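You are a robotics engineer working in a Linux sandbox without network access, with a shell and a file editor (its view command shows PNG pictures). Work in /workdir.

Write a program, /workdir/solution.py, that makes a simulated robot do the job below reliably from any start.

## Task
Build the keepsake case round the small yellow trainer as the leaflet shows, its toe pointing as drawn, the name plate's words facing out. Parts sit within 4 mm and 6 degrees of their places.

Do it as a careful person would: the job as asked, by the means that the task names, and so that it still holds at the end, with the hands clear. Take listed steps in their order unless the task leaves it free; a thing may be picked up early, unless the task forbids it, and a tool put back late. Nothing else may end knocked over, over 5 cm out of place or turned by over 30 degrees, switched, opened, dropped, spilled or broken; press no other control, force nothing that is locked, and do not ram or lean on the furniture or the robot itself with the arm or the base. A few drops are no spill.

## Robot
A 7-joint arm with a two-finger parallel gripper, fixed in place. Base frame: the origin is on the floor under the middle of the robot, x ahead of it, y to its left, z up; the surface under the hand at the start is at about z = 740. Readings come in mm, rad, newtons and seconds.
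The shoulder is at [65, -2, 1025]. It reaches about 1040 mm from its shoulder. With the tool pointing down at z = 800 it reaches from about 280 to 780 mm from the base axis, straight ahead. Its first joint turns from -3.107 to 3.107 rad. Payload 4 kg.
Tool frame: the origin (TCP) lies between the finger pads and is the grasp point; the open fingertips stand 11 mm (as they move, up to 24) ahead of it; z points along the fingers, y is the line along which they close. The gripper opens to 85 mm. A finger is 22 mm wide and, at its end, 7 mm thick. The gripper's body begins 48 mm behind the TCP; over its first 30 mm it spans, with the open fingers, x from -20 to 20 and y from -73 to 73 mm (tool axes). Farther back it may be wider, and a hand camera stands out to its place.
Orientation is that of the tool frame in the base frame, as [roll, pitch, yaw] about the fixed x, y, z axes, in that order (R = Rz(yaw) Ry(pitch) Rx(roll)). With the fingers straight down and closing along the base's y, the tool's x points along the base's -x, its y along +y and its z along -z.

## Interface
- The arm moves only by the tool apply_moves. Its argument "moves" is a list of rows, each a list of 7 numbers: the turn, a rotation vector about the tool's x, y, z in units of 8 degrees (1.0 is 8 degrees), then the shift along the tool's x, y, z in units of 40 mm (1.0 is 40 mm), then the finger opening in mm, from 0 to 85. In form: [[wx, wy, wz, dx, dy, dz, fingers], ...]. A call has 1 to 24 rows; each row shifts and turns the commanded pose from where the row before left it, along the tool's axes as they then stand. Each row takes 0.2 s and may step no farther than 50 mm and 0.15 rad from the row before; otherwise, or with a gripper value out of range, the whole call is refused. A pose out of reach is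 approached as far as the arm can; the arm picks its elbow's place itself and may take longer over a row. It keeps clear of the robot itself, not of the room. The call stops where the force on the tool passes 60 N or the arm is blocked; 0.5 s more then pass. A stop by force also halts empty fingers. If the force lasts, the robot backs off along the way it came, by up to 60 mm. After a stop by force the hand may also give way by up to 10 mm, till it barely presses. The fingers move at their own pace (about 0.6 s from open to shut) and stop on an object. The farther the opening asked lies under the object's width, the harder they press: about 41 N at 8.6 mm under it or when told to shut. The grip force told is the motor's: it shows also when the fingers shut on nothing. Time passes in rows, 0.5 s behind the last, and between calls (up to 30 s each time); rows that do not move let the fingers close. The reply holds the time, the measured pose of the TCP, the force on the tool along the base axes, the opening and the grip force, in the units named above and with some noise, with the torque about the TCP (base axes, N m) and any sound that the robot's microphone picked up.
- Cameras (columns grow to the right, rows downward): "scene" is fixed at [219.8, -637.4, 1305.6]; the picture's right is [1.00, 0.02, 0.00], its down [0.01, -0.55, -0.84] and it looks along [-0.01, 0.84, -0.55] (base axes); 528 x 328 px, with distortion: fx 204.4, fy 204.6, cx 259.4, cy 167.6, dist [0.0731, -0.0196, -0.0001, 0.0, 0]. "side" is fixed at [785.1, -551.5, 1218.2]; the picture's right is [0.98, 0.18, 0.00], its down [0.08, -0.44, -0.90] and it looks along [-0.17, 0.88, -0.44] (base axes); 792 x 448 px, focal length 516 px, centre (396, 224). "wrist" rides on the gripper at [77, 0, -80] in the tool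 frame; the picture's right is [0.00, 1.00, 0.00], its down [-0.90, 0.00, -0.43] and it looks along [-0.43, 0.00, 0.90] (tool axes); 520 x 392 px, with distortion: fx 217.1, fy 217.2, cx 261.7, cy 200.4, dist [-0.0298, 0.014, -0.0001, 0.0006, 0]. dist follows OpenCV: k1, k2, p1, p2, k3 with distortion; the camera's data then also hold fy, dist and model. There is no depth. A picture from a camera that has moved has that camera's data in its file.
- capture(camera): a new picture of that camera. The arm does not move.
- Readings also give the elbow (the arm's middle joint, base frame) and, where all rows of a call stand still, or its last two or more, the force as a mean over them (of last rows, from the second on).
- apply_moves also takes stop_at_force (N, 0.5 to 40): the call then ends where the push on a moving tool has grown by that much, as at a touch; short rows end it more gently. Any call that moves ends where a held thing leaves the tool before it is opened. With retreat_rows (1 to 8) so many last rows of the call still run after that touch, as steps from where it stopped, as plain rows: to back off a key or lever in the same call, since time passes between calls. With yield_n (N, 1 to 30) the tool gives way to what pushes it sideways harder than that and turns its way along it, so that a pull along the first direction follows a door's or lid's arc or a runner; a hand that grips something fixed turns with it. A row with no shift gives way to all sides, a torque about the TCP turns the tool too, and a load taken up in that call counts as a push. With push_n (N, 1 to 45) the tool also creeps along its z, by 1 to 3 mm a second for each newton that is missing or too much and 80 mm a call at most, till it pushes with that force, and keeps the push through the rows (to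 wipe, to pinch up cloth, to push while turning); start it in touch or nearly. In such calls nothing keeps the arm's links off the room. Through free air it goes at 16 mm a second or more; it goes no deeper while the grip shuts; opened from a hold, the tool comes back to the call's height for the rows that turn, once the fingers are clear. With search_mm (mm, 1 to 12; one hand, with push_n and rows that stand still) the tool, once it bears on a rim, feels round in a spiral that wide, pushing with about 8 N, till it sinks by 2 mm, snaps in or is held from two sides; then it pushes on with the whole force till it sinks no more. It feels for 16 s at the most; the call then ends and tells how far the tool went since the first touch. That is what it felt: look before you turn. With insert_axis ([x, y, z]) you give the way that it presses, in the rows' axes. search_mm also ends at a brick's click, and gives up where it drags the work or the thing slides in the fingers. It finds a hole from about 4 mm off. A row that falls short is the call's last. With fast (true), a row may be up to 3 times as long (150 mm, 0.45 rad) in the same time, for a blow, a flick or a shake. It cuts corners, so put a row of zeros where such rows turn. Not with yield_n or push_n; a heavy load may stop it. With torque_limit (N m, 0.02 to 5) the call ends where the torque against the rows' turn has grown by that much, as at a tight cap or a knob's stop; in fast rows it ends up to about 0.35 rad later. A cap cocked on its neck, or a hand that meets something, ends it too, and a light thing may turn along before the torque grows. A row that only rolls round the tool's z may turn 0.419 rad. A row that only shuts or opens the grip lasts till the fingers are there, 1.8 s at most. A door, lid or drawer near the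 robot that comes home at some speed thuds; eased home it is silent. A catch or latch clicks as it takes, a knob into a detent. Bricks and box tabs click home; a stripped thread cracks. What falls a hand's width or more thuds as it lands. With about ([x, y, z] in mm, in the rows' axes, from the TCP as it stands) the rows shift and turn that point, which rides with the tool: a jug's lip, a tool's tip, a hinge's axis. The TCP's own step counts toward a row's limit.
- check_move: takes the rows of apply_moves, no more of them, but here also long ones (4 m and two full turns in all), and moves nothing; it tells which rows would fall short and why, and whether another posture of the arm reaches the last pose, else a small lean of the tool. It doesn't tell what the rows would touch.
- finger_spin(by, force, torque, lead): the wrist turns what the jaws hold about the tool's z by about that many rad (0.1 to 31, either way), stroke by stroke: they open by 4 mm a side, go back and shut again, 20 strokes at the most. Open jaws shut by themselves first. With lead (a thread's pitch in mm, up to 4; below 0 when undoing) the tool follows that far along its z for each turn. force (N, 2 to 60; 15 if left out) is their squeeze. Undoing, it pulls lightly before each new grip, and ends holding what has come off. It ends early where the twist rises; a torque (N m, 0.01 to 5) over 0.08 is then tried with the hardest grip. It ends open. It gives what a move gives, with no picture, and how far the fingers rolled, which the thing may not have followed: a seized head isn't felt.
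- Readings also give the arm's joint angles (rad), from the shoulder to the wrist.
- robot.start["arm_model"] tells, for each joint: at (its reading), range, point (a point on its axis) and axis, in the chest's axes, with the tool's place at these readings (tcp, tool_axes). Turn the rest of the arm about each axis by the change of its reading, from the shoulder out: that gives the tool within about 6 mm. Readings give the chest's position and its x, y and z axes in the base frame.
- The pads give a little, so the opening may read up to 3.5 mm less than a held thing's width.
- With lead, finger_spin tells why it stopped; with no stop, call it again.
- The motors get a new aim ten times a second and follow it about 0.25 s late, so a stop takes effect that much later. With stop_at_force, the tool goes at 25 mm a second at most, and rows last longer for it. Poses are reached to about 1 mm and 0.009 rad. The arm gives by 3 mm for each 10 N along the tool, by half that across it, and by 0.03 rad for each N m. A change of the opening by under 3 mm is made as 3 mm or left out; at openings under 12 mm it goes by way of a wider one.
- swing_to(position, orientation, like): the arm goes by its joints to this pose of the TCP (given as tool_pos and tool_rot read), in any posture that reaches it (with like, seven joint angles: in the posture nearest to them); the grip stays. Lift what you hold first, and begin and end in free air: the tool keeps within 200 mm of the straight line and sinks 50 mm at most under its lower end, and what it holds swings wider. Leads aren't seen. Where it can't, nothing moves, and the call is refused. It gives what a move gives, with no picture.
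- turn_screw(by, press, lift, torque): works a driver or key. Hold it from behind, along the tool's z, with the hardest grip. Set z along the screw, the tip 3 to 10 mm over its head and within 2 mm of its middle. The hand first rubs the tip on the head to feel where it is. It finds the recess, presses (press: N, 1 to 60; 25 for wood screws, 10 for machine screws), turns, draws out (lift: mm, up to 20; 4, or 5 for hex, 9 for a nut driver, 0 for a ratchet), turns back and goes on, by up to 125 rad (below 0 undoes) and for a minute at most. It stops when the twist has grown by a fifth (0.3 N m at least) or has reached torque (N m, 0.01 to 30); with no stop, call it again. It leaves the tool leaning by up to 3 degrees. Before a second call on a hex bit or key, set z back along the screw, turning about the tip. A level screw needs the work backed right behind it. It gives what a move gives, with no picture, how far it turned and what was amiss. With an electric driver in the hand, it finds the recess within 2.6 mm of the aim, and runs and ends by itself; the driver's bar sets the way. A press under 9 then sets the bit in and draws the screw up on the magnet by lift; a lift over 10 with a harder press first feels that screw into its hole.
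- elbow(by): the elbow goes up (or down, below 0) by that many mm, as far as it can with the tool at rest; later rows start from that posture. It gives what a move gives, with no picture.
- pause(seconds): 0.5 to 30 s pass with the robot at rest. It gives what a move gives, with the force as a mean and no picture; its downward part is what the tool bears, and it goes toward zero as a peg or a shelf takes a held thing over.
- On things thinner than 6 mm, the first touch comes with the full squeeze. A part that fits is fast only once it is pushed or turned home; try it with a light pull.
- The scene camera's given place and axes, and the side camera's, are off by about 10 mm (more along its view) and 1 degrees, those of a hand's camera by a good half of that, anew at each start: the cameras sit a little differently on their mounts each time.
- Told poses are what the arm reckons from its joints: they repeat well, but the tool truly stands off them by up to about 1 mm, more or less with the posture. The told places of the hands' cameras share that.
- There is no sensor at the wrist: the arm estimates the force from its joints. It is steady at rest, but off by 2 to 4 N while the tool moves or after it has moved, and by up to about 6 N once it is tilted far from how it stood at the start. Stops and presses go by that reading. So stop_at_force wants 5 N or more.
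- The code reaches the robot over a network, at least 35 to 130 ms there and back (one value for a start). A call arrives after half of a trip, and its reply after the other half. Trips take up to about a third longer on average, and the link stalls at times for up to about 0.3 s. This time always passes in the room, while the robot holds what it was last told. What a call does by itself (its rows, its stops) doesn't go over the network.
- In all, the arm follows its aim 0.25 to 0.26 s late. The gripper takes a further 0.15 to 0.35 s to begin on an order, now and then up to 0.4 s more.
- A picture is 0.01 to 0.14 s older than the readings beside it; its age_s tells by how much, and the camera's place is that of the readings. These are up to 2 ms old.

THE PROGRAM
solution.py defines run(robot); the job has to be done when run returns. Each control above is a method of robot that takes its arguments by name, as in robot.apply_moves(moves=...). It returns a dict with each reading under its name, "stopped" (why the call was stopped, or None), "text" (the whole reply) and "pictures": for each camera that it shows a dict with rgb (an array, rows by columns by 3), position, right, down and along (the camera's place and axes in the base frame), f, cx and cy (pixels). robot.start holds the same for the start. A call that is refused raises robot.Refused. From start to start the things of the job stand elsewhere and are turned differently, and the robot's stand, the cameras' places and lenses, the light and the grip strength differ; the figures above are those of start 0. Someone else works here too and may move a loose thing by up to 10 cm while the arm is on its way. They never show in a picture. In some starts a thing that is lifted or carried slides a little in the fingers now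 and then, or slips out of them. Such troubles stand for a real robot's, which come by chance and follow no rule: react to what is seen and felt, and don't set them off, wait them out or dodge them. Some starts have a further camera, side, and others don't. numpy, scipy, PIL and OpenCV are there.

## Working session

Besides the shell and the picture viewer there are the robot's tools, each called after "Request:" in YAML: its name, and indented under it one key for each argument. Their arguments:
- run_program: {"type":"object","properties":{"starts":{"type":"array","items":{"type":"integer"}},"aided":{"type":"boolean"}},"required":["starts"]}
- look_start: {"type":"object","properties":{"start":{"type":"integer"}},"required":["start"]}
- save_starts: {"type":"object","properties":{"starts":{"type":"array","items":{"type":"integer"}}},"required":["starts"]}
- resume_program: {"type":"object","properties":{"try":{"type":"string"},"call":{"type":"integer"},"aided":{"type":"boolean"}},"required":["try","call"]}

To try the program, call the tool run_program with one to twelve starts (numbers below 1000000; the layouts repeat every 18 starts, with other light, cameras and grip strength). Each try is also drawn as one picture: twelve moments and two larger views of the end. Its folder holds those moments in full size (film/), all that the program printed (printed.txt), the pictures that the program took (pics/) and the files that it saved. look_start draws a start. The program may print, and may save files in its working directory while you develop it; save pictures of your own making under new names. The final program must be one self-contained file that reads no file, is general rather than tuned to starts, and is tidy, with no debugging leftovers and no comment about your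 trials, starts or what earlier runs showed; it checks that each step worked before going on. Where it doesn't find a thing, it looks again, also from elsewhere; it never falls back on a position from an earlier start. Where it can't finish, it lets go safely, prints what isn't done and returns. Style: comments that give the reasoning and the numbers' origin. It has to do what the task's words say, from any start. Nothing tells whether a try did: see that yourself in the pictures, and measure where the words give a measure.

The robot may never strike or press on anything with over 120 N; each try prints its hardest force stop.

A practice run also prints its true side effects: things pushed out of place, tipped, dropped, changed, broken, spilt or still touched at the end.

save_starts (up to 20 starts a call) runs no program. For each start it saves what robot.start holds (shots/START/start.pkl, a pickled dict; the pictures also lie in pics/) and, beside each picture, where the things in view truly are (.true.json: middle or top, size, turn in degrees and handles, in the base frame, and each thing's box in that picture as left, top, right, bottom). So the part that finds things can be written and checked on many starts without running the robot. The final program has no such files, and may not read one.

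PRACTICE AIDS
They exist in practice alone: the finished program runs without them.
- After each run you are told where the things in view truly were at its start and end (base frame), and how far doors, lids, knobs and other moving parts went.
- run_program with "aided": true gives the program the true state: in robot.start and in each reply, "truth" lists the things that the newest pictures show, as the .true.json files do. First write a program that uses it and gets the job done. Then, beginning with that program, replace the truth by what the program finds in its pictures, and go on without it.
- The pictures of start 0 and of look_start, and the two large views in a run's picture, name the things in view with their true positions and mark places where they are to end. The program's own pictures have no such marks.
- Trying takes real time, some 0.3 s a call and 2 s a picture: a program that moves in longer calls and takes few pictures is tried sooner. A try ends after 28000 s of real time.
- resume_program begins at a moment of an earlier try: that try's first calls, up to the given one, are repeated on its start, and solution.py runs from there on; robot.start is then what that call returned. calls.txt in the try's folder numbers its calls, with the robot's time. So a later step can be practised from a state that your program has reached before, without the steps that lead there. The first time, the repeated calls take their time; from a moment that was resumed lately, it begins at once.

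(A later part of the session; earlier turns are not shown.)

```bash
cd /workdir; cat dev/exp_tq.py; for s in 10 11 12 13 9; do echo == $s; grep TQ runs/039_start$s/log.txt; done
```

```text
def _tq(job,part,place,tag):
    r=job.arm.reading; R=place[:3,:3]
    _log('TQ',tag,'h %.1f'%(part.pose[2,3]-place[2,3]),'F',np.array(r['wrist_force'])@R,'T',np.array(r['ft_torque'])@R,r['stopped'] and 'stopped')
def _pane_exp(job,part,sign):
    arm=job.arm; job.take(part); job.hover(part); place=job.base.pose@part.place
    def go(dx,h,speed=8): arm.line(shift(z=h)@place@shift(dx)@inv(part.local),speed=speed,stop_at_force=9); job.checked(None)
    def look(tag):
        job.shoot(); _log('TQ look',tag,_err(part,part.pose))
    for dx,hs in ((6*sign,(110,107,104,101,98)),(-6*sign,(110,107,104,101,98)),(6*sign,(95,))):
        go(dx,113,15); arm.rest_a_moment(); _tq(job,part,place,'%s dx %d rest'%(part.name,dx))
        for h in hs:
            go(dx,h); _tq(job,part,place,'  moved')
            if arm.reading['stopped']: break
        arm.rest_a_moment(); _tq(job,part,place,'  rest')
        go(dx,120,15); look(dx)
    go(0,113,15); arm.rest_a_moment(); _tq(job,part,place,'%s dx 0 rest'%part.name)
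    for h in (110,107,104,101,98,95,90,80,60,40,20,-3):
        go(0,h,8 if h>85 else 20); _tq(job,part,place,'  moved')
        if arm.reading['stopped']: break
    look('end')
    if part.pose[2,3]-place[2,3]<30: job.release(part,place,job.base); look('released')
    else: job.put_back(); look('put back')
def _run(robot):
    job=Job(robot); job.survey()
    rng=np.random.default_rng(int(abs(robot.start['tool_pos'][0]*1000)))
    _armed['trainer']=[rng.uniform(.05,.7) if rng.random()>.25 else -rng.uniform(.5,1)]
    for part in job.parts[:4]:
        try: job.build_in(part); print('IN',part.name)
        except Stuck as t:
            print('STUCK',part.name,t); job.stand_clear(); part.lost_at=None
            if job.held or part.shape is not TRAINER: return
    if rng.random()<.75:
        for part in (job.parts[4],job.parts[6]):
            try: _pane_exp(job,part,rng.choice([-1,1]))
            except Stuck as t: print('STUCK',part.name,t); break
    job.stand_clear()
== 10
TQ left pane dx -6 rest h 112.8 F [ 0.87  0.84 -1.1 ] T [-0.05  0.03  0.05] None
TQ   moved h 110.1 F [ 0.69 -1.24  0.2 ] T [ 0.16 -0.04 -0.09] None
TQ   moved h 107.4 F [ 0.06 -1.21 -0.4 ] T [ 0.12 -0.14 -0.09] None
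TQ   moved h 106.6 F [ 0.99 -0.5   3.5 ] T [ 0.12  0.18 -0.13] None
TQ   moved h 106.4 F [ 1.49 -1.13  5.7 ] T [ 0.11  0.28 -0.12] None
TQ   moved h 105.7 F [ 1.6  -0.85  9.4 ] T [ 0.1   0.37 -0.1 ] None
TQ   rest h 105.2 F [ 1.28 -0.83  9.1 ] T [ 0.12  0.32 -0.09] None
TQ look -6  TRUE-EST[-1.3 0.3 -4.9 yaw 0.3 tilt 2]
TQ left pane dx 6 rest h 112.9 F [0.46 0.35 0.1 ] T [-0.1   0.02 -0.09] None
TQ   moved h 110.5 F [ 0.61 -0.89 -0.6 ] T [ 0.14  0.09 -0.1 ] None
TQ   moved h 109.0 F [0.8  0.11 3.3 ] T [ 0.06 -0.02 -0.02] None
TQ   moved h 108.8 F [ 0.32 -0.56  7.2 ] T [ 0.   -0.15 -0.04] None
TQ   moved h 107.8 F [ 0.13 -1.02 10.2 ] T [-0.05 -0.22 -0.07] None
TQ   moved h 105.0 F [-1.7  -2.12  9.5 ] T [ 0.01 -0.25 -0.17] None
TQ   rest h 104.4 F [-1.65 -1.17  8.8 ] T [ 0.08 -0.21 -0.12] None
TQ look 6  TRUE-EST[1.3 0.3 -4.4 yaw 0.3 tilt 3]
TQ left pane dx -6 rest h 113.3 F [-0.07 -0.19 -0.1 ] T [ 0.1  -0.17 -0.01] None
TQ   moved h 95.8 F [ 1.75 -0.48 -0.9 ] T [0.13 0.16 0.13] None
TQ   rest h 96.0 F [ 1.84 -0.52 -0.7 ] T [0.13 0.16 0.13] None
TQ look -6  TRUE-EST[1.3 0.1 -4.0 yaw 0.3 tilt 3]
TQ left pane dx 0 rest h 113.6 F [ 1.3  -1.06 -1.2 ] T [ 0.23  0.18 -0.08] None
TQ   moved h 110.2 F [ 0.41 -0.59  0.2 ] T [ 0.2   0.01 -0.01] None
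TQ   moved h 107.4 F [ 0.63  1.04 -0.5 ] T [-0.01  0.05  0.11] None
TQ   moved h 104.8 F [-0.3   0.33 -1.  ] T [ 0.13 -0.04  0.03] None
TQ   moved h 103.9 F [-0.84 -0.21  2.3 ] T [ 0.13 -0.21 -0.02] None
TQ   moved h 103.6 F [-0.83 -0.74  6.  ] T [ 0.08 -0.37 -0.03] None
TQ   moved h 101.9 F [-1.3 -1.1  8. ] T [ 0.11 -0.37 -0.15] None
TQ   moved h 97.8 F [-1.99 -0.93  8.2 ] T [ 0.1  -0.27 -0.11] None
TQ   moved h 87.7 F [-5.44 -1.5   6.8 ] T [ 0.14 -0.27 -0.06] None
TQ   moved h 68.5 F [-5.55 -2.85  8.6 ] T [ 0.1  -0.36 -0.27] None
TQ   moved h 54.2 F [ 2.36 -1.91  1.8 ] T [ 0.47  0.01 -0.19] stopped
TQ look end  TRUE-EST[12.5 0.2 9.0 yaw -0.9 tilt 47]
TQ look put back  TRUE-EST[-32.6 -0.5 -4.5 yaw 82.7 tilt 90]
TQ long pane dx 6 rest h 112.8 F [-0.77 -0.35 -1.8 ] T [ 0.02 -0.18  0.04] None
TQ   moved h 111.7 F [-0.96  0.58  1.6 ] T [-0.09 -0.43  0.05] None
TQ   moved h 109.4 F [-1.09  1.06  0.9 ] T [-0.08 -0.48  0.09] None
TQ   moved h 106.0 F [-1.8   0.05  2.6 ] T [ 0.01 -0.64  0.11] None
TQ   moved h 103.3 F [-2.46  0.3   2.4 ] T [-0.07 -0.64  0.15] None
TQ   moved h 100.3 F [-1.92  1.7   2.4 ] T [-0.2  -0.46  0.14] None
TQ   rest h 100.1 F [-1.71  1.4   2.3 ] T [-0.16 -0.44  0.14] None
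TQ look 6  TRUE-EST[2.9 0.5 -10.1 yaw 0.2 tilt 6]
TQ long pane dx -6 rest h 112.8 F [-0.37  0.14 -1.4 ] T [ 0.04  0.   -0.02] None
TQ   moved h 110.0 F [-0.58 -0.96 -0.9 ] T [ 0.15 -0.03 -0.01] None
TQ   moved h 106.5 F [-0.11 -1.13 -0.9 ] T [ 0.14  0.03 -0.02] None
TQ   moved h 103.1 F [-0.86 -0.85 -0.6 ] T [ 0.09 -0.09 -0.05] None
TQ   moved h 100.7 F [-2.28 -1.48  0.2 ] T [ 0.21 -0.32 -0.08] None
TQ   moved h 99.3 F [-1.87 -0.68  1.4 ] T [ 0.03 -0.47 -0.06] None
TQ   rest h 99.1 F [-2.12 -0.79  2.  ] T [ 0.04 -0.54 -0.06] None
TQ look -6  TRUE-EST[3.7 -0.2 -9.8 yaw 0.2 tilt 6]
TQ long pane dx 6 rest h 112.4 F [-1.23  0.15 -2.1 ] T [-0.07 -0.11  0.03] None
TQ   moved h 97.2 F [-0.75 -0.57  3.3 ] T [ 0.08 -0.32  0.15] None
TQ   rest h 96.5 F [-0.46 -0.36  3.2 ] T [ 0.05 -0.26  0.16] None
TQ look 6  TRUE-EST[4.0 0.3 -9.2 yaw 0.2 tilt 9]
TQ long pane dx 0 rest h 111.9 F [ 0.52  0.23 -1.4 ] T [-0.06  0.15  0.09] None
TQ   moved h 108.9 F [-1.28 -0.26 -1.6 ] T [-0.09 -0.13  0.1 ] None
TQ   moved h 105.8 F [-0.84  0.32 -0.9 ] T [-0.17 -0.1   0.08] None
TQ   moved h 103.2 F [ 0.6  -0.66 -2.6 ] T [-0.    0.11  0.11] None
TQ   moved h 100.1 F [-0.41 -0.8  -2.1 ] T [ 0.09 -0.05  0.1 ] None
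TQ   moved h 97.3 F [-0.77 -0.88 -2.1 ] T [ 0.15 -0.1   0.08] None
TQ   moved h 95.7 F [-0.16 -0.15  0.8 ] T [ 0.02 -0.15  0.11] None
TQ   moved h 91.0 F [-1.17  1.41  2.6 ] T [-0.29 -0.37  0.09] None
TQ   moved h 81.0 F [-1.7   0.33  0.9 ] T [-0.09 -0.36  0.13] None
TQ   moved h 60.4 F [-2.47 -0.02  1.3 ] T [ 0.   -0.35  0.08] None
TQ   moved h 52.9 F [-2.11 -0.48  1.4 ] T [-0.02 -0.21  0.02] stopped
TQ look end  TRUE-EST[12.9 0.4 -5.6 yaw 0.1 tilt 31]
TQ look put back  TRUE-EST[12.1 -1.4 0.6 yaw 0.7 tilt 2]
== 11
TQ left pane dx -6 rest h 112.9 F [-0.21  0.36  0.7 ] T [-0.09 -0.03  0.01] None
TQ   moved h 110.0 F [-0.49  0.36  0.2 ] T [-0.08 -0.09 -0.06] None
TQ   moved h 107.2 F [0.16 0.99 0.4 ] T [-0.17  0.02 -0.1 ] None
TQ   moved h 104.3 F [ 0.08  0.35 -0.3 ] T [-0.03  0.02 -0.1 ] None
TQ   moved h 101.5 F [ 0.21 -0.07  2.2 ] T [-0.06  0.18 -0.03] None
TQ   moved h 101.3 F [ 0.98 -0.72  7.6 ] T [-0.16  0.31 -0.03] None
TQ   rest h 101.2 F [1.28 0.12 7.8 ] T [-0.08  0.4  -0.08] None
TQ look -6  TRUE-EST[0.1 -0.1 0.5 yaw -0.2 tilt 0]
TQ left pane dx 6 rest h 112.6 F [-0.55  1.   -0.6 ] T [-0.17 -0.15  0.  ] None
TQ   moved h 109.2 F [-0.42  0.43  1.1 ] T [-0.07 -0.06 -0.01] None
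TQ   moved h 106.5 F [0.   0.14 0.7 ] T [-0.06  0.02 -0.02] None
TQ   moved h 103.7 F [-0.21  0.36  0.6 ] T [-0.09 -0.05  0.01] None
TQ   moved h 101.8 F [-0.91  0.65  3.5 ] T [-0.16 -0.21 -0.03] None
TQ   moved h 101.4 F [-0.98  0.58 11.  ] T [-0.23 -0.39 -0.02] None
TQ   rest h 101.4 F [-1.05  0.66 10.8 ] T [-0.24 -0.38 -0.02] None
TQ look 6  TRUE-EST[1.1 -0.0 0.2 yaw -0.2 tilt 0]
TQ left pane dx -6 rest h 112.3 F [0.1  1.77 0.5 ] T [-0.27 -0.05 -0.02] None
TQ   moved h 101.3 F [0.38 1.2  1.3 ] T [-0.25  0.03 -0.02] stopped
TQ   rest h 101.3 F [0.3  1.13 1.3 ] T [-0.25  0.03 -0.01] None
TQ look -6  TRUE-EST[0.5 -0.1 0.4 yaw -0.2 tilt 0]
TQ left pane dx 0 rest h 113.5 F [0.08 0.49 0.3 ] T [-0.14 -0.08  0.02] None
TQ   moved h 110.8 F [-0.49  0.36 -0.1 ] T [-0.06 -0.14  0.  ] None
TQ   moved h 107.2 F [-0.97  1.01  0.3 ] T [-0.14 -0.18  0.02] None
TQ   moved h 104.7 F [0.23 0.77 0.5 ] T [-0.12 -0.    0.06] None
TQ   moved h 101.7 F [-0.06  0.5   0.7 ] T [-0.07 -0.08  0.11] None
TQ   moved h 98.4 F [-0.48  0.65  1.5 ] T [-0.05 -0.11  0.11] None
TQ   moved h 95.7 F [0.15 0.7  0.4 ] T [-0.05 -0.01  0.11] None
TQ   moved h 91.0 F [-0.44 -0.84  0.7 ] T [ 0.09 -0.08  0.08] None
TQ   moved h 80.6 F [-0.69  0.86  0.4 ] T [-0.03 -0.13  0.06] None
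TQ   moved h 61.2 F [0.59 1.26 0.4 ] T [-0.21  0.09  0.09] None
TQ   moved h 41.3 F [ 0.37  1.05 -0.5 ] T [-0.14 -0.06  0.07] None
TQ   moved h 20.9 F [-0.48  0.65  0.6 ] T [-0.14 -0.12  0.  ] None
TQ   moved h -0.2 F [-1.68  1.16  4.5 ] T [-0.27 -0.24  0.05] None
TQ look end  TRUE-EST[-0.1 0.2 0.2 yaw -0.1 tilt 0]
TQ look released  TRUE-EST[-1.0 0.4 0.0 yaw -0.0 tilt 0]
TQ long pane dx 6 rest h 112.9 F [ 0.35 -0.08 -0.8 ] T [-0.06 -0.01  0.11] None
TQ   moved h 110.5 F [ 0.57  0.56 -1.1 ] T [-0.18  0.03  0.14] None
TQ   moved h 107.0 F [ 0.7  -0.58 -0.6 ] T [-0.01  0.04  0.13] None
TQ   moved h 104.5 F [ 0.43  0.42 -0.3 ] T [-0.15  0.01  0.14] None
TQ   moved h 101.7 F [-0.27  0.71  0.5 ] T [-0.16 -0.13 -0.02] None
TQ   moved h 100.3 F [ 0.56 -0.43  3.1 ] T [ 0.12 -0.2  -0.02] None
TQ   rest h 100.2 F [ 0.7  -0.44  3.  ] T [ 0.12 -0.18 -0.02] None
TQ look 6  TRUE-EST[-0.0 0.0 0.3 yaw 0.1 tilt 0]
TQ long pane dx -6 rest h 112.7 F [ 2.33 -0.39  0.2 ] T [0.01 0.28 0.05] None
TQ   moved h 110.0 F [0.85 0.13 0.3 ] T [-0.06  0.09 -0.02] None
TQ   moved h 107.0 F [ 0.79  0.48 -0.2 ] T [-0.08  0.01  0.05] None
TQ   moved h 103.9 F [0.3  0.99 0.4 ] T [-0.18 -0.03 -0.03] None
TQ   moved h 101.5 F [0.   0.28 1.6 ] T [-0.06  0.02 -0.05] None
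TQ   moved h 99.7 F [0.94 1.05 4.5 ] T [-0.17  0.35 -0.04] None
TQ   rest h 99.5 F [0.86 0.98 4.4 ] T [-0.17  0.34 -0.05] None
TQ look -6  TRUE-EST[-0.0 -0.3 0.0 yaw 0.1 tilt 1]
TQ long pane dx 6 rest h 112.5 F [ 0.85  0.27 -0.4 ] T [ 0.02  0.11 -0.04] None
TQ   moved h 96.4 F [ 0.06 -0.5   3.7 ] T [ 0.   -0.32 -0.03] None
TQ   rest h 96.3 F [ 0.2 -0.5  3.5] T [ 0.01 -0.31 -0.02] None
TQ look 6  TRUE-EST[1.2 -0.0 0.8 yaw 0.1 tilt 2]
TQ long pane dx 0 rest h 112.4 F [1.64 0.61 0.  ] T [-0.07  0.18  0.08] None
TQ   moved h 109.2 F [0.   0.14 0.1 ] T [-0.04 -0.01  0.01] None
TQ   moved h 106.5 F [1.06 0.2  0.6 ] T [-0.01  0.16  0.05] None
TQ   moved h 103.6 F [ 1.41 -0.02  0.4 ] T [-0.    0.22  0.04] None
TQ   moved h 100.4 F [ 1.28  0.26 -1.2 ] T [-0.08  0.2   0.04] None
TQ   moved h 97.4 F [ 0.79  0.77 -0.1 ] T [-0.15  0.12  0.09] None
TQ   moved h 95.8 F [ 0.84 -0.58  2.9 ] T [-0.05 -0.2   0.01] None
TQ   moved h 92.0 F [-0.07 -0.21  3.4 ] T [-0.04 -0.33 -0.03] None
TQ   moved h 81.0 F [ 0.42 -0.01  3.2 ] T [-0.1  -0.27  0.03] None
TQ   moved h 61.0 F [0.23 0.92 4.4 ] T [-0.23 -0.07  0.02] None
TQ   moved h 41.3 F [-1.12  0.73  5.9 ] T [-0.15 -0.26 -0.02] None
TQ   moved h 41.7 F [ 0.07 -0.07  2.1 ] T [-0.05 -0.12  0.04] stopped
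TQ look end  TRUE-EST[6.9 0.1 4.2 yaw 0.2 tilt 29]
TQ look put back  TRUE-EST[15.2 0.3 0.3 yaw -0.1 tilt 0]
== 12
TQ left pane dx -6 rest h 112.9 F [1.3  0.49 0.1 ] T [-0.18  0.12  0.07] None
TQ   moved h 110.2 F [1.86 0.32 0.  ] T [-0.27  0.15  0.07] None
TQ   moved h 107.2 F [ 0.27 -0.16  0.8 ] T [-0.23 -0.03  0.12] None
TQ   moved h 104.5 F [-0.08 -0.21  1.  ] T [-0.2  -0.11  0.13] None
TQ   moved h 101.8 F [ 0.46 -0.66  0.9 ] T [-0.08 -0.04  0.07] None
TQ   moved h 101.6 F [ 0.71 -1.24  6.6 ] T [-0.19  0.07  0.09] None
TQ   rest h 101.6 F [ 0.64 -1.17  6.6 ] T [-0.16  0.09  0.09] None
TQ look -6  TRUE-EST[0.5 0.6 0.5 yaw -0.5 tilt 0]
TQ left pane dx 6 rest h 112.9 F [-1.03  0.56 -0.3 ] T [-0.29 -0.04  0.1 ] None
TQ   moved h 110.2 F [ 0.75 -0.54 -0.2 ] T [-0.04  0.25  0.18] None
TQ   moved h 106.4 F [ 0.32 -0.66  0.9 ] T [0.1  0.16 0.13] None
TQ   moved h 104.2 F [0.55 0.89 0.6 ] T [-0.13  0.14  0.17] None
TQ   moved h 101.8 F [0.51 0.32 2.8 ] T [-0.08  0.14  0.07] None
TQ   moved h 101.5 F [ 0.71 -0.04  7.5 ] T [-0.1   0.05  0.05] None
TQ   rest h 101.5 F [ 0.77 -0.12  7.5 ] T [-0.08  0.05  0.06] None
TQ look 6  TRUE-EST[0.4 0.6 0.8 yaw -0.5 tilt 0]
TQ left pane dx -6 rest h 112.5 F [1.09 0.43 0.2 ] T [-0.02  0.19  0.01] None
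TQ   moved h 101.6 F [-0.22 -0.06  1.1 ] T [-0.22  0.1   0.14] stopped
TQ   rest h 101.3 F [0.67 0.6  0.8 ] T [-0.24  0.19  0.09] None
TQ look -6  TRUE-EST[-0.2 0.1 0.7 yaw -0.5 tilt 1]
TQ left pane dx 0 rest h 112.7 F [-0.83  1.54  0.2 ] T [-0.39 -0.06  0.17] None
TQ   moved h 110.1 F [-0.1   0.71  0.  ] T [-0.18  0.04  0.2 ] None
TQ   moved h 107.1 F [ 1.32 -0.43  0.3 ] T [0.08 0.27 0.11] None
TQ   moved h 103.3 F [1.44 0.48 1.  ] T [-0.11  0.23  0.07] None
TQ   moved h 100.7 F [0.37 0.19 1.1 ] T [-0.05  0.07  0.07] None
TQ   moved h 97.4 F [ 1.6  -0.59  1.1 ] T [0.01 0.23 0.07] None
TQ   moved h 94.9 F [ 1.48 -0.16  2.1 ] T [-0.07  0.22  0.06] None
TQ   moved h 89.8 F [ 0.69 -0.32  1.3 ] T [-0.02  0.09  0.11] None
TQ   moved h 79.2 F [1.61 0.9  0.2 ] T [-0.34  0.27  0.11] None
TQ   moved h 59.4 F [ 0.12 -0.43 -0.2 ] T [0.08 0.11 0.1 ] None
TQ   moved h 40.4 F [0.95 0.58 1.3 ] T [-0.23  0.13  0.14] None
TQ   moved h 21.0 F [0.31 0.55 0.9 ] T [-0.16  0.03  0.15] None
TQ   moved h -0.1 F [ 0.32 -0.51  4.4 ] T [-0.09  0.03  0.09] None
TQ look end  TRUE-EST[0.1 -0.2 0.1 yaw -0.5 tilt 0]
TQ look released  TRUE-EST[-0.0 0.1 0.0 yaw -0.3 tilt 0]
TQ long pane dx 6 rest h 113.3 F [-0.42  0.16  0.7 ] T [-0.01  0.15  0.14] None
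TQ   moved h 110.2 F [1.07 0.15 0.5 ] T [0.   0.33 0.18] None
TQ   moved h 107.0 F [ 0.87 -0.97  0.6 ] T [0.15 0.23 0.21] None
TQ   moved h 104.4 F [ 0.6  -0.67 -0.1 ] T [0.18 0.23 0.21] None
TQ   moved h 101.8 F [ 0.32 -1.86  0.7 ] T [0.36 0.16 0.25] None
TQ   moved h 99.4 F [ 0.73 -0.82  2.5 ] T [ 0.09 -0.01  0.19] None
TQ   rest h 99.4 F [-0.06 -0.99  2.4 ] T [ 0.13 -0.15  0.19] None
TQ look 6  TRUE-EST[0.5 0.5 0.4 yaw -0.1 tilt 1]
TQ long pane dx -6 rest h 112.8 F [ 1.36 -0.93  0.1 ] T [ 0.24  0.33 -0.06] None
TQ   moved h 109.7 F [ 0.47 -0.52 -0.4 ] T [0.15 0.2  0.  ] None
TQ   moved h 106.9 F [ 0.33 -0.51  0.2 ] T [0.13 0.18 0.03] None
TQ   moved h 103.9 F [ 0.31  0.41 -0.2 ] T [0.02 0.16 0.  ] None
TQ   moved h 101.9 F [0.46 0.54 3.6 ] T [-0.01  0.42  0.11] None
TQ   moved h 99.4 F [0.86 0.23 3.7 ] T [-0.02  0.43  0.11] None
TQ   rest h 99.2 F [0.8  0.31 3.8 ] T [-0.01  0.42  0.09] None
TQ look -6  TRUE-EST[0.3 -0.2 1.2 yaw -0.1 tilt 1]
TQ long pane dx 6 rest h 112.6 F [-0.44 -0.26 -1.1 ] T [-0.03  0.07  0.12] None
TQ   moved h 95.5 F [ 0.33 -0.51  4.1 ] T [ 0.07 -0.06  0.3 ] None
TQ   rest h 95.3 F [ 0.46 -0.66  3.8 ] T [ 0.11 -0.05  0.27] None
TQ look 6  TRUE-EST[0.8 -0.1 1.0 yaw -0.1 tilt 3]
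TQ long pane dx 0 rest h 112.3 F [ 0.62 -0.25 -0.3 ] T [0.07 0.15 0.04] None
TQ   moved h 109.4 F [ 1.25 -0.35 -0.7 ] T [0.12 0.35 0.09] None
TQ   moved h 106.3 F [ 1.07 -1.19  0.1 ] T [0.24 0.29 0.12] None
TQ   moved h 102.9 F [ 0.76 -0.26  1.3 ] T [0.13 0.3  0.15] None
TQ   moved h 100.3 F [ 0.4  -0.45  0.7 ] T [0.15 0.13 0.15] None
TQ   moved h 97.5 F [1.2 0.  0.1] T [0.03 0.18 0.14] None
TQ   moved h 95.1 F [ 1.77 -0.03  0.4 ] T [0.09 0.08 0.18] None
TQ   moved h 90.7 F [ 0.62 -0.39  3.4 ] T [ 0.1  -0.13  0.16] None
TQ   moved h 80.7 F [ 0.16 -0.93  3.  ] T [ 0.2  -0.14  0.16] None
TQ   moved h 60.8 F [-1.42 -1.41  2.3 ] T [ 0.31 -0.2   0.19] None
TQ   moved h 41.2 F [-1.4  -0.98  4.2 ] T [ 0.15 -0.11  0.08] None
TQ   moved h 41.4 F [-0.1  -0.49  2.1 ] T [0.07 0.13 0.1 ] stopped
TQ look end  TRUE-EST[7.2 0.2 4.5 yaw -0.1 tilt 29]
TQ look put back  TRUE-EST[11.6 2.0 0.3 yaw 0.2 tilt 3]
== 13
TQ left pane dx 6 rest h 112.9 F [-1.08 -0.54 -0.6 ] T [ 0.24 -0.2   0.25] None
TQ   moved h 110.3 F [-0.61 -0.28 -0.8 ] T [ 0.19 -0.15  0.29] None
TQ   moved h 107.1 F [-0.27 -0.17 -0.5 ] T [ 0.09 -0.15  0.32] None
TQ   moved h 103.6 F [-0.24 -0.45 -0.3 ] T [ 0.11 -0.22  0.35] None
TQ   moved h 101.9 F [ 0.13 -0.63  1.7 ] T [ 0.16 -0.17  0.34] None
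TQ   moved h 101.6 F [-0.9  -0.94  6.3 ] T [ 0.14 -0.28  0.35] None
TQ   rest h 101.6 F [-0.41 -0.82  6.  ] T [ 0.16 -0.31  0.35] None
TQ look 6  TRUE-EST[-0.2 1.2 0.2 yaw -0.2 tilt 0]
TQ left pane dx -6 rest h 112.6 F [-0.55 -0.84 -0.4 ] T [ 0.19 -0.27  0.23] None
TQ   moved h 109.5 F [-0.93 -0.66 -0.4 ] T [ 0.14 -0.22  0.23] None
TQ   moved h 106.7 F [-0.65 -0.63 -0.2 ] T [ 0.12 -0.09  0.27] None
TQ   moved h 103.0 F [-0.72 -0.57 -0.4 ] T [ 0.09 -0.02  0.19] None
TQ   moved h 101.5 F [-0.51 -0.62  1.2 ] T [0.1  0.11 0.19] None
TQ   moved h 101.3 F [-0.21 -0.73  5.9 ] T [0.1  0.3  0.19] None
TQ   rest h 101.3 F [-0.36 -0.61  5.8 ] T [0.09 0.29 0.19] None
TQ look -6  TRUE-EST[-0.4 0.5 0.6 yaw -0.2 tilt 0]
TQ left pane dx 6 rest h 112.0 F [-0.96  1.04  0.3 ] T [-0.01 -0.21  0.05] None
TQ   moved h 101.3 F [ 0.17 -0.27  0.5 ] T [-0.01 -0.25  0.  ] stopped
TQ   rest h 101.7 F [-0.5   0.02  0.3 ] T [-0.02 -0.26  0.05] None
TQ look 6  TRUE-EST[-0.5 0.9 0.0 yaw -0.1 tilt 0]
TQ left pane dx 0 rest h 113.4 F [ 0.09 -0.2  -1.  ] T [0.11 0.03 0.06] None
TQ   moved h 110.2 F [ 0.61 -0.36 -0.4 ] T [0.1  0.07 0.05] None
TQ   moved h 107.4 F [ 0.58 -0.08 -0.6 ] T [0.08 0.09 0.02] None
TQ   moved h 104.6 F [ 0.08  0.58 -0.6 ] T [-0.04  0.08  0.1 ] None
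TQ   moved h 100.5 F [-0.23  0.19 -0.8 ] T [0.08 0.01 0.17] None
TQ   moved h 98.3 F [-0.13 -0.16 -0.8 ] T [ 0.09 -0.03  0.24] None
TQ   moved h 95.2 F [-0.15 -0.65 -0.1 ] T [ 0.1  -0.07  0.23] None
TQ   moved h 90.3 F [-0.69 -0.21 -0.1 ] T [ 0.09 -0.16  0.22] None
TQ   moved h 80.5 F [-0.41 -0.82 -0.4 ] T [ 0.18 -0.12  0.21] None
TQ   moved h 60.0 F [-1.24 -1.05 -0.3 ] T [ 0.24 -0.31  0.35] None
TQ   moved h 40.4 F [-1.27 -0.13 -0.8 ] T [ 0.17 -0.33  0.2 ] None
TQ   moved h 20.6 F [-1.01  0.18 -0.7 ] T [ 0.03 -0.3   0.37] None
TQ   moved h -0.4 F [-1.38 -0.42  3.6 ] T [ 0.22 -0.18  0.32] None
TQ look end  TRUE-EST[-0.1 0.8 0.4 yaw -0.1 tilt 0]
TQ look released  TRUE-EST[-0.0 0.6 0.0 yaw -0.2 tilt 0]
TQ long pane dx -6 rest h 113.0 F [ 0.87 -0.19 -1.1 ] T [0.04 0.12 0.29] None
TQ   moved h 109.9 F [ 0.89 -0.33 -0.5 ] T [0.06 0.07 0.33] None
TQ   moved h 106.3 F [ 0.19 -0.41 -0.8 ] T [-0.    0.03  0.26] None
TQ   moved h 103.5 F [ 0.73 -0.21 -0.5 ] T [-0.02  0.08  0.16] None
TQ   moved h 101.3 F [ 0.94 -0.11 -0.4 ] T [-0.01  0.06  0.18] None
TQ   moved h 100.1 F [ 1.01 -0.18  2.8 ] T [-0.03  0.38  0.26] None
TQ   rest h 99.9 F [ 0.8  -0.13  2.7 ] T [-0.03  0.33  0.26] None
TQ look -6  TRUE-EST[0.7 -0.2 0.8 yaw 0.1 tilt 0]
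TQ long pane dx 6 rest h 113.0 F [-0.7   1.21 -2.7 ] T [-0.14 -0.21  0.19] None
TQ   moved h 109.6 F [-0.43  2.02 -2.3 ] T [-0.22 -0.08  0.1 ] None
TQ   moved h 106.9 F [ 0.06  1.5  -2.1 ] T [-0.15 -0.04  0.06] None
TQ   moved h 103.4 F [-0.4   1.74 -2.1 ] T [-0.22 -0.12 -0.02] None
TQ   moved h 101.1 F [ 0.29  1.31 -0.8 ] T [-0.16 -0.09 -0.08] None
TQ   moved h 99.6 F [-0.27  1.25  1.8 ] T [-0.07 -0.41 -0.14] None
TQ   rest h 98.7 F [-0.74  0.99  1.6 ] T [-0.1  -0.42 -0.16] None
TQ look 6  TRUE-EST[0.8 0.5 1.0 yaw 0.1 tilt 1]
TQ long pane dx -6 rest h 112.7 F [-0.56 -0.06 -1.9 ] T [ 0.07 -0.01  0.21] None
TQ   moved h 95.8 F [-0.2   0.55  1.9 ] T [-0.1   0.32  0.23] None
TQ   rest h 95.7 F [-0.12  0.48  1.8 ] T [-0.07  0.33  0.23] None
TQ look -6  TRUE-EST[0.1 0.4 1.0 yaw 0.1 tilt 2]
TQ long pane dx 0 rest h 113.1 F [-0.93 -0.67 -1.5 ] T [-0.06 -0.12  0.22] None
TQ   moved h 109.7 F [-0.61 -0.28 -1.9 ] T [-0.1  -0.09  0.3 ] None
TQ   moved h 106.8 F [ 0.17 -0.27 -1.4 ] T [-0.09  0.03  0.26] None
TQ   moved h 103.8 F [-0.63 -0.14 -1.7 ] T [-0.08 -0.07  0.19] None
TQ   moved h 100.8 F [-0.91 -0.17 -0.7 ] T [-0.11 -0.14  0.2 ] None
TQ   moved h 97.9 F [-1.13 -0.12 -1.  ] T [-0.1  -0.19  0.24] None
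TQ   moved h 94.9 F [-0.84 -0.09 -0.8 ] T [-0.11 -0.13  0.09] None
TQ   moved h 89.9 F [-0.58  0.08 -1.6 ] T [-0.09 -0.08  0.1 ] None
TQ   moved h 80.1 F [-0.5   0.02 -1.2 ] T [ 0.04 -0.06  0.07] None
TQ   moved h 60.5 F [-0.38  1.6  -1.2 ] T [-0.16 -0.12  0.19] None
TQ   moved h 40.3 F [-0.37  0.17 -1.7 ] T [-0.09 -0.06 -0.02] None
TQ   moved h 20.3 F [-0.57 -0.7  -1.4 ] T [ 0.16 -0.12  0.1 ] None
TQ   moved h -0.2 F [-0.17  0.27  3.3 ] T [-0.02 -0.27  0.04] None
TQ look end  TRUE-EST[0.3 0.2 1.3 yaw 0.1 tilt 0]
TQ look released  TRUE-EST[-0.3 -0.0 0.0 yaw 0.0 tilt 0]
== 9
TQ left pane dx -6 rest h 113.0 F [1.25 0.85 0.8 ] T [0.14 0.11 0.06] None
TQ   moved h 109.8 F [-0.56  2.72 -0.9 ] T [-0.26 -0.1  -0.09] None
TQ   moved h 107.2 F [-1.44  2.2  -0.4 ] T [-0.15 -0.19  0.01] None
TQ   moved h 103.9 F [-0.39  1.93 -0.6 ] T [-0.18  0.04  0.06] None
TQ   moved h 101.7 F [ 0.38  1.82 -0.5 ] T [-0.15  0.15  0.05] None
TQ   moved h 101.5 F [0.99 1.29 4.7 ] T [-0.07  0.37  0.09] None
TQ   rest h 101.5 F [0.92 1.22 4.7 ] T [-0.03  0.38  0.08] None
TQ look -6  TRUE-EST[0.2 -0.5 0.7 yaw -0.2 tilt 0]
TQ left pane dx 6 rest h 112.4 F [-0.28  0.02  0.9 ] T [-0.   -0.13  0.08] None
TQ   moved h 108.9 F [0.16 0.27 2.3 ] T [ 0.04 -0.03  0.08] None
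TQ   moved h 106.4 F [-0.39  0.59 -0.1 ] T [ 0.01 -0.12  0.11] None
TQ   moved h 103.5 F [-0.6   1.87  0.6 ] T [-0.1  -0.14  0.12] None
TQ   moved h 101.4 F [-0.6   1.87  2.6 ] T [-0.24 -0.08  0.17] None
TQ   moved h 101.3 F [-0.99  1.26  6.  ] T [-0.29 -0.22  0.13] None
TQ   rest h 101.3 F [-0.92  1.33  5.8 ] T [-0.29 -0.18  0.15] None
TQ look 6  TRUE-EST[0.1 0.4 -0.0 yaw -0.2 tilt 0]
TQ left pane dx -6 rest h 112.0 F [-0.34  0.23 -0.7 ] T [ 0.06 -0.05 -0.07] None
TQ   moved h 101.8 F [-0.97  2.89  0.4 ] T [-0.22 -0.06 -0.01] stopped
TQ   rest h 101.7 F [-0.82  3.16  0.  ] T [-0.28 -0.06 -0.01] None
TQ look -6  TRUE-EST[0.7 -0.0 -0.1 yaw -0.3 tilt 0]
TQ left pane dx 0 rest h 113.0 F [-2.18  1.54 -0.1 ] T [-0.13 -0.37  0.07] None
TQ   moved h 110.2 F [-1.29  0.99 -0.5 ] T [-0.03 -0.23  0.17] None
TQ   moved h 106.7 F [0.32 0.69 1.3 ] T [-0.01 -0.05  0.1 ] None
TQ   moved h 104.2 F [-0.89  0.54  2.4 ] T [ 0.04 -0.07  0.  ] None
TQ   moved h 100.1 F [ 0.36 -1.15 -1.3 ] T [0.32 0.08 0.07] None
TQ   moved h 97.4 F [0.05 2.19 0.4 ] T [-0.23 -0.02  0.06] None
TQ   moved h 94.8 F [-1.37  2.13  0.1 ] T [-0.2  -0.19  0.07] None
TQ   moved h 90.1 F [-1.65  0.94 -0.7 ] T [-0.16 -0.13  0.1 ] None
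TQ   moved h 80.0 F [0.28 1.19 0.3 ] T [0.06 0.13 0.1 ] None
TQ   moved h 60.3 F [-0.39 -0.62 -0.3 ] T [ 0.17 -0.05  0.11] None
TQ   moved h 39.8 F [ 0.56 -1.38  1.1 ] T [0.31 0.02 0.03] None
TQ   moved h 20.1 F [-0.77  0.11  1.3 ] T [ 0.05 -0.05  0.09] None
TQ   moved h -0.4 F [-0.15  2.42  2.4 ] T [-0.12 -0.16  0.03] None
TQ look end  TRUE-EST[0.3 0.1 0.4 yaw -0.3 tilt 0]
TQ look released  TRUE-EST[0.4 0.7 -0.0 yaw -0.2 tilt 0]
TQ long pane dx -6 rest h 113.0 F [ 2.52  0.78 -1.  ] T [-0.06  0.11  0.05] None
TQ   moved h 109.8 F [ 2.48  1.28 -0.2 ] T [-0.23  0.1  -0.03] None
TQ   moved h 106.1 F [-1.04  0.41  1.9 ] T [-0.2  -0.2   0.18] None
TQ   moved h 103.7 F [ 0.59  0.39 -0.3 ] T [-0.13 -0.06  0.06] None
TQ   moved h 100.8 F [-0.01  2.27  1.1 ] T [-0.29  0.31  0.14] None
TQ   moved h 99.7 F [1.81 0.68 4.9 ] T [-0.14  0.64  0.12] None
TQ   rest h 99.6 F [1.8  0.54 5.  ] T [-0.14  0.64  0.11] None
TQ look -6  TRUE-EST[-0.2 -0.6 0.3 yaw -0.1 tilt 0]
TQ long pane dx 6 rest h 112.1 F [ 1.2  0.  -0.4] T [-0.04  0.03  0.09] None
TQ   moved h 109.2 F [-0.43 -0.12 -0.7 ] T [ 0.05 -0.24  0.07] None
TQ   moved h 106.7 F [ 0.36  1.4  -1.9 ] T [-0.2  -0.12  0.09] None
TQ   moved h 103.6 F [ 0.61  2.02 -0.2 ] T [-0.35 -0.09  0.16] None
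TQ   moved h 101.7 F [1.69 1.11 2.4 ] T [-0.22 -0.16 -0.12] None
TQ   moved h 100.3 F [0.04 0.71 4.2 ] T [-0.2  -0.51  0.02] None
TQ   rest h 100.3 F [0.18 0.7  4.3 ] T [-0.18 -0.47  0.02] None
TQ look 6  TRUE-EST[0.5 0.2 0.1 yaw -0.1 tilt 0]
TQ long pane dx -6 rest h 111.7 F [ 1.4  -0.22 -2.1 ] T [0.11 0.02 0.07] None
TQ   moved h 96.8 F [2.03 0.88 4.5 ] T [-0.11  0.64  0.07] None
TQ   rest h 96.5 F [2.03 0.88 4.4 ] T [-0.11  0.64  0.08] None
TQ look -6  TRUE-EST[-0.5 0.0 0.8 yaw -0.1 tilt 2]
TQ long pane dx 0 rest h 112.5 F [-1.22 -0.29 -0.3 ] T [-0.04 -0.32  0.02] None
TQ   moved h 109.3 F [ 0.67 -0.6  -1.  ] T [ 0.03  0.04 -0.01] None
TQ   moved h 106.3 F [ 0.5  -1.16 -1.6 ] T [ 0.09 -0.09 -0.06] None
TQ   moved h 103.4 F [ 0.75 -0.54 -1.5 ] T [-0.07 -0.09 -0.01] None
TQ   moved h 99.9 F [ 0.29 -1.08  0.8 ] T [ 0.11 -0.13  0.02] None
TQ   moved h 97.0 F [ 1.59 -0.73  0.8 ] T [0.04 0.14 0.06] None
TQ   moved h 94.6 F [ 0.71 -1.24 -0.7 ] T [0.15 0.07 0.15] None
TQ   moved h 89.7 F [-0.27  0.3  -0.4 ] T [-0.01 -0.08  0.11] None
TQ   moved h 78.9 F [ 2.35 -0.98  0.7 ] T [0.08 0.14 0.15] None
TQ   moved h 59.6 F [1.54 0.98 0.6 ] T [-0.23  0.03  0.11] None
TQ   moved h 39.7 F [ 2.92 -2.22  0.5 ] T [0.19 0.29 0.05] None
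TQ   moved h 19.9 F [ 1.05 -0.27 -0.2 ] T [-0.    0.09  0.15] None
TQ   moved h 0.7 F [-1.81  0.53  5.8 ] T [-0.07 -0.46  0.12] None
TQ look end  TRUE-EST[-0.4 -0.2 0.7 yaw -0.1 tilt 1]
TQ look released  TRUE-EST[0.7 0.2 0.0 yaw -0.2 tilt 0]
```

```bash
cd /workdir; cat src/a_geom.py src/b_arm.py
```

```text
"""Build the keepsake case round the trainer, in the leaflet's order.

Units are mm and degrees; a pose is a 4x4 matrix in the robot's base frame.
"""
import copy
import functools
import itertools

import cv2
import numpy as np
from scipy.ndimage import maximum_filter, minimum_filter
from scipy.spatial.transform import Rotation


class Stuck(Exception):
    """The job can't go on; the text says what was seen or felt."""


class Trouble(Stuck):
    """A step didn't work, but is worth another try."""


# --------------------------------------------------------------------------- poses

def shift(x=0.0, y=0.0, z=0.0):
    pose = np.eye(4)
    pose[:3, 3] = x, y, z
    return pose


def turn(x=0.0, y=0.0, z=0.0):
    """The turn by a rotation vector in degrees."""
    pose = np.eye(4)
    pose[:3, :3] = cv2.Rodrigues(np.radians([x, y, z]))[0]
    return pose


def step(six):
    """A shift (mm) followed by a turn (degrees)."""
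    return shift(*six[:3]) @ turn(*six[3:])


def six_of(pose):
    """The inverse of step()."""
    return np.r_[pose[:3, 3], Rotation.from_matrix(pose[:3, :3]).as_rotvec(degrees=True)]


def inv(pose):
    return np.linalg.inv(pose)


def carry(pose, points):
    return np.asarray(points, float) @ pose[:3, :3].T + pose[:3, 3]


def spread_over(poses, points):
    """The points carried by each of many poses."""
    return points @ poses[:, :3, :3].transpose(0, 2, 1) + poses[:, None, :3, 3]


def alike(poses, pose):
    """Which of many poses are within some 40 mm and 30 degrees of one."""
    return (np.abs(poses - pose)[:, :3] < (0.5, 0.5, 0.5, 40)).all((1, 2))


def yaw_of(pose):
    return np.degrees(np.arctan2(pose[1, 0], pose[0, 0]))


def tilt_of(pose):
    return np.degrees(np.arccos(np.clip(pose[2, 2], -1, 1)))


def wrap(angle):
    return (angle + 180.0) % 360.0 - 180.0


def pointing_down(heading, lean=0.0):
    """The tool with its camera's side (x) towards `heading`.

    A lean above 0 tips the fingers away from that side and lowers the camera.
    """
    return turn(z=heading) @ turn(x=180) @ turn(y=-lean)


# --------------------------------------------------------------------------- boxes

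class Boxes:
    """Solids as boxes: middles (n, 3), axes (n, 3, 3, in columns) and half sizes (n, 3)."""

    def __init__(self, middle=(), axes=(), half=()):
        self.middle = np.reshape(middle, (-1, 3))
        self.axes = np.reshape(axes, (-1, 3, 3))
        self.half = np.reshape(half, (-1, 3))

    @staticmethod
    def of(*spans):
        """Boxes from (x0, x1, y0, y1, z0, z1)."""
        ends = np.array(spans, float).reshape(-1, 3, 2)
        return Boxes(ends.mean(2), [np.eye(3)] * len(ends), np.ptp(ends, axis=2) / 2)

    def at(self, pose):
        return Boxes(carry(pose, self.middle), pose[:3, :3] @ self.axes, self.half)

    def __add__(self, other):
        return Boxes(np.r_[self.middle, other.middle], np.r_[self.axes, other.axes],
                     np.r_[self.half, other.half])

    @property
    def heights(self):
        """The lowest and the highest z."""
        reach = (np.abs(self.axes[:, 2]) * self.half).sum(1)
        return (self.middle[:, 2] - reach).min(), (self.middle[:, 2] + reach).max()

    def gap(self, other, far=60.0):
        """The least gap to other boxes, up to `far`, by separating axes (never too wide)."""
        apart = other.middle[None] - self.middle[:, None]
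        sizes = np.linalg.norm(self.half, axis=1)[:, None] + np.linalg.norm(other.half, axis=1)
        i, j = np.nonzero(np.linalg.norm(apart, axis=2) < sizes + far)
        if not len(i):
            return far
        a, b = self.axes[i].transpose(0, 2, 1), other.axes[j].transpose(0, 2, 1)
        ways = np.concatenate([a, b, np.cross(a[:, :, None], b[:, None]).reshape(-1, 9, 3)], 1)
        length = np.linalg.norm(ways, axis=2)
        gaps = (np.abs(np.einsum('nwk,nk->nw', ways, apart[i, j]))
                - np.einsum('nwa,na->nw', np.abs(ways @ self.axes[i]), self.half[i])
                - np.einsum('nwa,na->nw', np.abs(ways @ other.axes[j]), other.half[j]))
        gaps = np.where(length > 1e-3, gaps / np.maximum(length, 1e-3), -np.inf)
        return min(far, gaps.max(1).min())

    def contain(self, points):
        return (np.abs((points - self.middle[:, None]) @ self.axes) < self.half[:, None]).all(2).any(0)

    def depth(self, eye, rays, slack=0.0):
        """After how many of their lengths the rays from `eye` meet a box that is shrunk by `slack`."""
        start = np.einsum('bk,bka->ba', eye - self.middle, self.axes)[:, None]
        way = rays @ self.axes
        way = np.where(np.abs(way) < 1e-9, 1e-9, way)
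        half = np.maximum(self.half - slack, 0.2)[:, None]
        one, two = (-half - start) / way, (half - start) / way
        enter, leave = np.minimum(one, two).max(2), np.maximum(one, two).min(2)
        return np.where((enter < leave) & (leave > 0), enter, np.inf).min(0, initial=np.inf)

    def hide(self, eye, points, slack=0.7):
        """Which points lie behind a box, seen from `eye`."""
        return self.depth(eye, points - eye, slack) < 1


def fingertip(opening):
    """How far the tips stand ahead of the TCP: 24 mm shut and 11 mm open, along an arc."""
    return 24.0 - 13.0 * (opening / 85.0) ** 2


def fingers(opening):
    """The fingers, their links and the palm in the tool frame, measured in pictures of them."""
    tip, pad = fingertip(opening), opening / 2
    wide = max(62.0, pad + 31)
    spans = [(-20, 20, -wide, wide, -100, -48)]
    for side in (-1, 1):
        spans += [(-11, 11, side * pad, side * (pad + 7.5), tip - 20, tip),
                  (-11, 11, side * pad, side * (pad + 14), tip - 38, tip - 20),
                  (-20, 20, side * (pad + 3), side * (pad + 31), -62, tip - 38)]
    return Boxes.of(*spans)


def hand(opening):
    """The fingers with what is behind them: the wrist, its plug and the camera."""
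    return fingers(opening) + Boxes.of((-42, 42, -42, 42, -350, -95), (-53, -28, -18, 18, -120, -80),
                                       (35, 98, -24, 24, -160, -80))


# --------------------------------------------------------------------------- the arm

class Arm:
    """Moves the tool, and keeps the commanded pose (`aim`) that rows are relative to."""

    # The wrist joint lies 309.5 mm behind the TCP. The arm holds it 265 (folded) to 735 mm
    # (stretched) from the shoulder. The last joint ends at 3.05 rad; beyond 2.45 the arm starts
    # to swing its elbow.
    WRIST, FOLD, STRETCH, ROLL = 309.5, 272.0, 728.0, 2.45
    UPPER_ARM, FOREARM = 420.8, 314.3
    # The robot's mast, from the shoulder, as the fixed cameras show it. Swings that bring the
    # arm's axis within some 125 mm of it are refused.
    MAST, OFF_THE_MAST = np.array([-128.0, 182.0]), 128.0

    def __init__(self, robot):
        self.robot = robot
        self.reading = robot.start
        self.aim = self.pose
        self.opening = 85.0
        model = robot.start['arm_model']
        chest = np.array(robot.start['chest axes']).T
        self.rest = np.array(model['at'])
        self.points = np.array(model['point']) @ chest.T + robot.start['chest position']
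        self.axes = np.array(model['axis']) @ chest.T
        self.axes /= np.linalg.norm(self.axes, axis=1)[:, None]
        self.rest_pose = self.pose
        self.rest_pose[:3, 3] = chest @ model['tcp'] + robot.start['chest position']
        self.shoulder = np.r_[self.points[0, :2], self.points[1, 2]]
        self.fence = np.zeros(3), np.inf   # a direction, and how far the wrist may go along it

    @property
    def pose(self):
        pose = shift(*self.reading['tool_pos'])
        pose[:3, :3] = Rotation.from_euler('xyz', self.reading['tool_rot']).as_matrix()
        return pose

    @property
    def gap(self):
        return self.reading['finger_gap']

    @property
    def force(self):
        return np.array(self.reading['wrist_force'])

    # ---- reach

    def bearing(self, point):
        return np.degrees(np.arctan2(point[1] - self.shoulder[1], point[0] - self.shoulder[0]))

    def wrist(self, poses):
        """From the shoulder to the wrist joint, for one pose or an array of them."""
        return poses[..., :3, 3] - self.WRIST * poses[..., :3, 2] - self.shoulder

    def spare_reach(self, poses):
        """How far the wrist could still go towards the shoulder or away from it."""
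        distance = np.linalg.norm(self.wrist(poses), axis=-1)
        return np.minimum(self.STRETCH - distance, distance - self.FOLD)

    def triangle(self, poses):
        """With the elbow upright: the level direction to the wrist, how far out that is, and the forearm's slope."""
        wrist = self.wrist(poses)
        distance, out = np.linalg.norm(wrist, axis=-1), np.linalg.norm(wrist[..., :2], axis=-1)
        cosine = (distance ** 2 + self.FOREARM ** 2 - self.UPPER_ARM ** 2) / (2 * distance * self.FOREARM)
        slope = np.arctan2(wrist[..., 2], out) - np.arccos(np.clip(cosine, -1, 1))
        return wrist[..., :2] / out[..., None], out, slope

    def barred(self, poses):
        """Whether the wrist is past the fence, or the arm too near the mast."""
        (way, out, slope), (outward, limit) = self.triangle(poses), self.fence
        nearest = np.clip(way @ self.MAST, np.minimum(out - self.FOREARM * np.cos(slope), 0), out)
        return ((np.linalg.norm(nearest[..., None] * way - self.MAST, axis=-1) < self.OFF_THE_MAST)
                | (way[..., 0] < -0.2) | (self.wrist(poses) @ outward > limit))

    def roll(self, poses):
        """About where the last joint stands (degrees) with the elbow upright."""
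        wrist = self.wrist(poses)
        return wrap(np.degrees(np.arctan2(poses[..., 0, 1], -poses[..., 1, 1])
                               - np.arctan2(wrist[..., 1], wrist[..., 0])))

    def bend(self, poses):
        """The angle between the forearm and the tool with the elbow upright; the joint ends at 117."""
        way, _, slope = self.triangle(poses)
        outward = (way * poses[..., :2, 2]).sum(-1)
        return np.degrees(np.arccos(np.clip(np.cos(slope) * outward + np.sin(slope) * poses[..., 2, 2], -1, 1)))

    def strain(self, poses, rise):
        """A cost for working at poses and up to `rise` above them; infinite beyond the limits."""
        spare = np.minimum(self.spare_reach(poses), self.spare_reach(shift(z=rise) @ poses))
        roll = np.abs(self.roll(poses))
        cost = np.maximum(0, 30 - spare) / 8 + np.maximum(0, roll - 125) / 12 + roll / 300
        # Swinging the elbow relieves the last joint, but not when the arm is nearly straight.
        beyond = self.barred(poses) | (spare < 0) | (roll > 168) | (roll > 155) & (spare < 40)
        return np.where(beyond | (self.bend(shift(z=rise + 100) @ poses) > 112), np.inf, cost)

    def forward(self, joints):
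        """The tool's pose at these joint angles, and its Jacobian (in m and rad)."""
        moved, points, axes = np.eye(4), [], []
        for point, axis, angle in zip(self.points, self.axes, joints - self.rest):
            points.append(carry(moved, point))
            axes.append(moved[:3, :3] @ axis)
            moved = moved @ shift(*point) @ turn(*np.degrees(axis * angle)) @ shift(*-point)
        pose = moved @ self.rest_pose
        return pose, np.hstack([np.cross(axes, pose[:3, 3] - np.array(points)) / 1000, axes]).T

    def solve(self, pose, joints):
        """Joint angles for a pose, near the given ones and with the elbow swung as far; and if they reach it."""
        joints, free = np.array(joints), [0, 1, 3, 4, 5, 6]
        for _ in range(40):
            now, jacobian = self.forward(joints)
            miss = np.r_[(pose[:3, 3] - now[:3, 3]) / 1000, cv2.Rodrigues(pose[:3, :3] @ now[:3, :3].T)[0].ravel()]
            if np.abs(miss).max() < 1e-3:
                break
            jacobian = jacobian[:, free]
            change = jacobian.T @ np.linalg.solve(jacobian @ jacobian.T + 1e-4 * np.eye(6), miss)
            joints[free] += change * min(1.0, 0.3 / np.abs(change).max())
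            joints[3] = max(joints[3], 0.1)
            # A wrist that is twisted far round does better bent the other way.
            if abs(joints[4]) > 1.2 and abs(joints[4]) + abs(joints[6]) > 3.6:
                joints[4:] = joints[4:] * (1, -1, 1) - np.pi * np.sign(joints[4:]) * (1, 0, 1)
        return joints, np.abs(miss).max() < 5e-3

    def posture(self, pose):
        """Joint angles for a pose, the elbow swung aside only as far as the last joint needs."""
        roll, best = np.radians(self.roll(pose)), None
        joints = [np.radians(self.bearing(self.wrist(pose) + self.shoulder)), 0.7, 0, 1.3, 0, 1.15, roll]
        for swivel in (0.0, 0.3, 0.6, 0.9):
            joints, reached = self.solve(pose, [*joints[:2], -swivel * np.sign(roll), *joints[3:]])
            if best is None or reached and abs(joints[6]) < abs(best[6]):
                best = joints
            if abs(best[6]) < self.ROLL:
                break
        return best

    # ---- moves

    def swing(self, pose, joints, halvings=3):
        """Go by the joints. A swing that bulges too far is refused: it is made in halves, a short one straight."""
        try:
            self.reading = self.robot.swing_to(
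                position=pose[:3, 3].tolist(), like=joints.tolist(),
                orientation=Rotation.from_matrix(pose[:3, :3]).as_euler('xyz').tolist())
        except self.robot.Refused as why:
            note('refused', halvings, joints, self.reading['joint angles'], why)
            if not halvings:
                return str(why) if self.barred(pose) else self.line(pose, speed=60)
            halfway = (joints + self.reading['joint angles']) / 2
            return (self.swing(self.forward(halfway)[0], halfway, halvings - 1)
                    or self.swing(pose, joints, halvings - 1))
        self.aim = self.pose if self.reading['stopped'] else pose
        return self.reading['stopped']

    def line(self, *poses, speed=100.0, **options):
        """Go straight from pose to pose at `speed` mm/s; returns why it was stopped, if it was."""
        rows, aims = [], [self.aim]
        for pose in poses:
            whole = six_of(inv(aims[-1]) @ pose)
            # A row lasts 0.2 s. Turns count as if at an arm of 170 mm, which is 3 mm a degree.
            length = max(np.linalg.norm(whole[:3]), 3 * np.linalg.norm(whole[3:]))
            count, start = max(1, int(np.ceil(length / (0.2 * speed)))), aims[-1]
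            for k in range(1, count + 1):
                aims.append(start @ step(whole * k / count))
                row = six_of(inv(aims[-2]) @ aims[-1])
                rows.append([*(row[3:] / 8).tolist(), *(row[:3] / 40).tolist(), self.opening])
        for first in range(0, len(rows), 24):
            self.reading = self.robot.apply_moves(moves=rows[first:first + 24], **options)
            if self.reading['stopped']:
                # After a stop the robot aims at the point of the way that the tool has come to.
                way = [start @ step(share * six_of(inv(start) @ end))
                       for start, end in zip(aims, aims[1:]) for share in np.arange(0, 1, 0.05)]
                self.aim = min(way, key=lambda aim, at=self.pose: np.linalg.norm(aim[:3, 3] - at[:3, 3]))
                return self.reading['stopped']
        self.aim = aims[-1]
        return None

    def fingers(self, opening):
        self.opening = float(opening)
        self.reading = self.robot.apply_moves(moves=[[0, 0, 0, 0, 0, 0, self.opening]])

    def rest_a_moment(self):
        self.reading = self.robot.pause(seconds=0.5)
```

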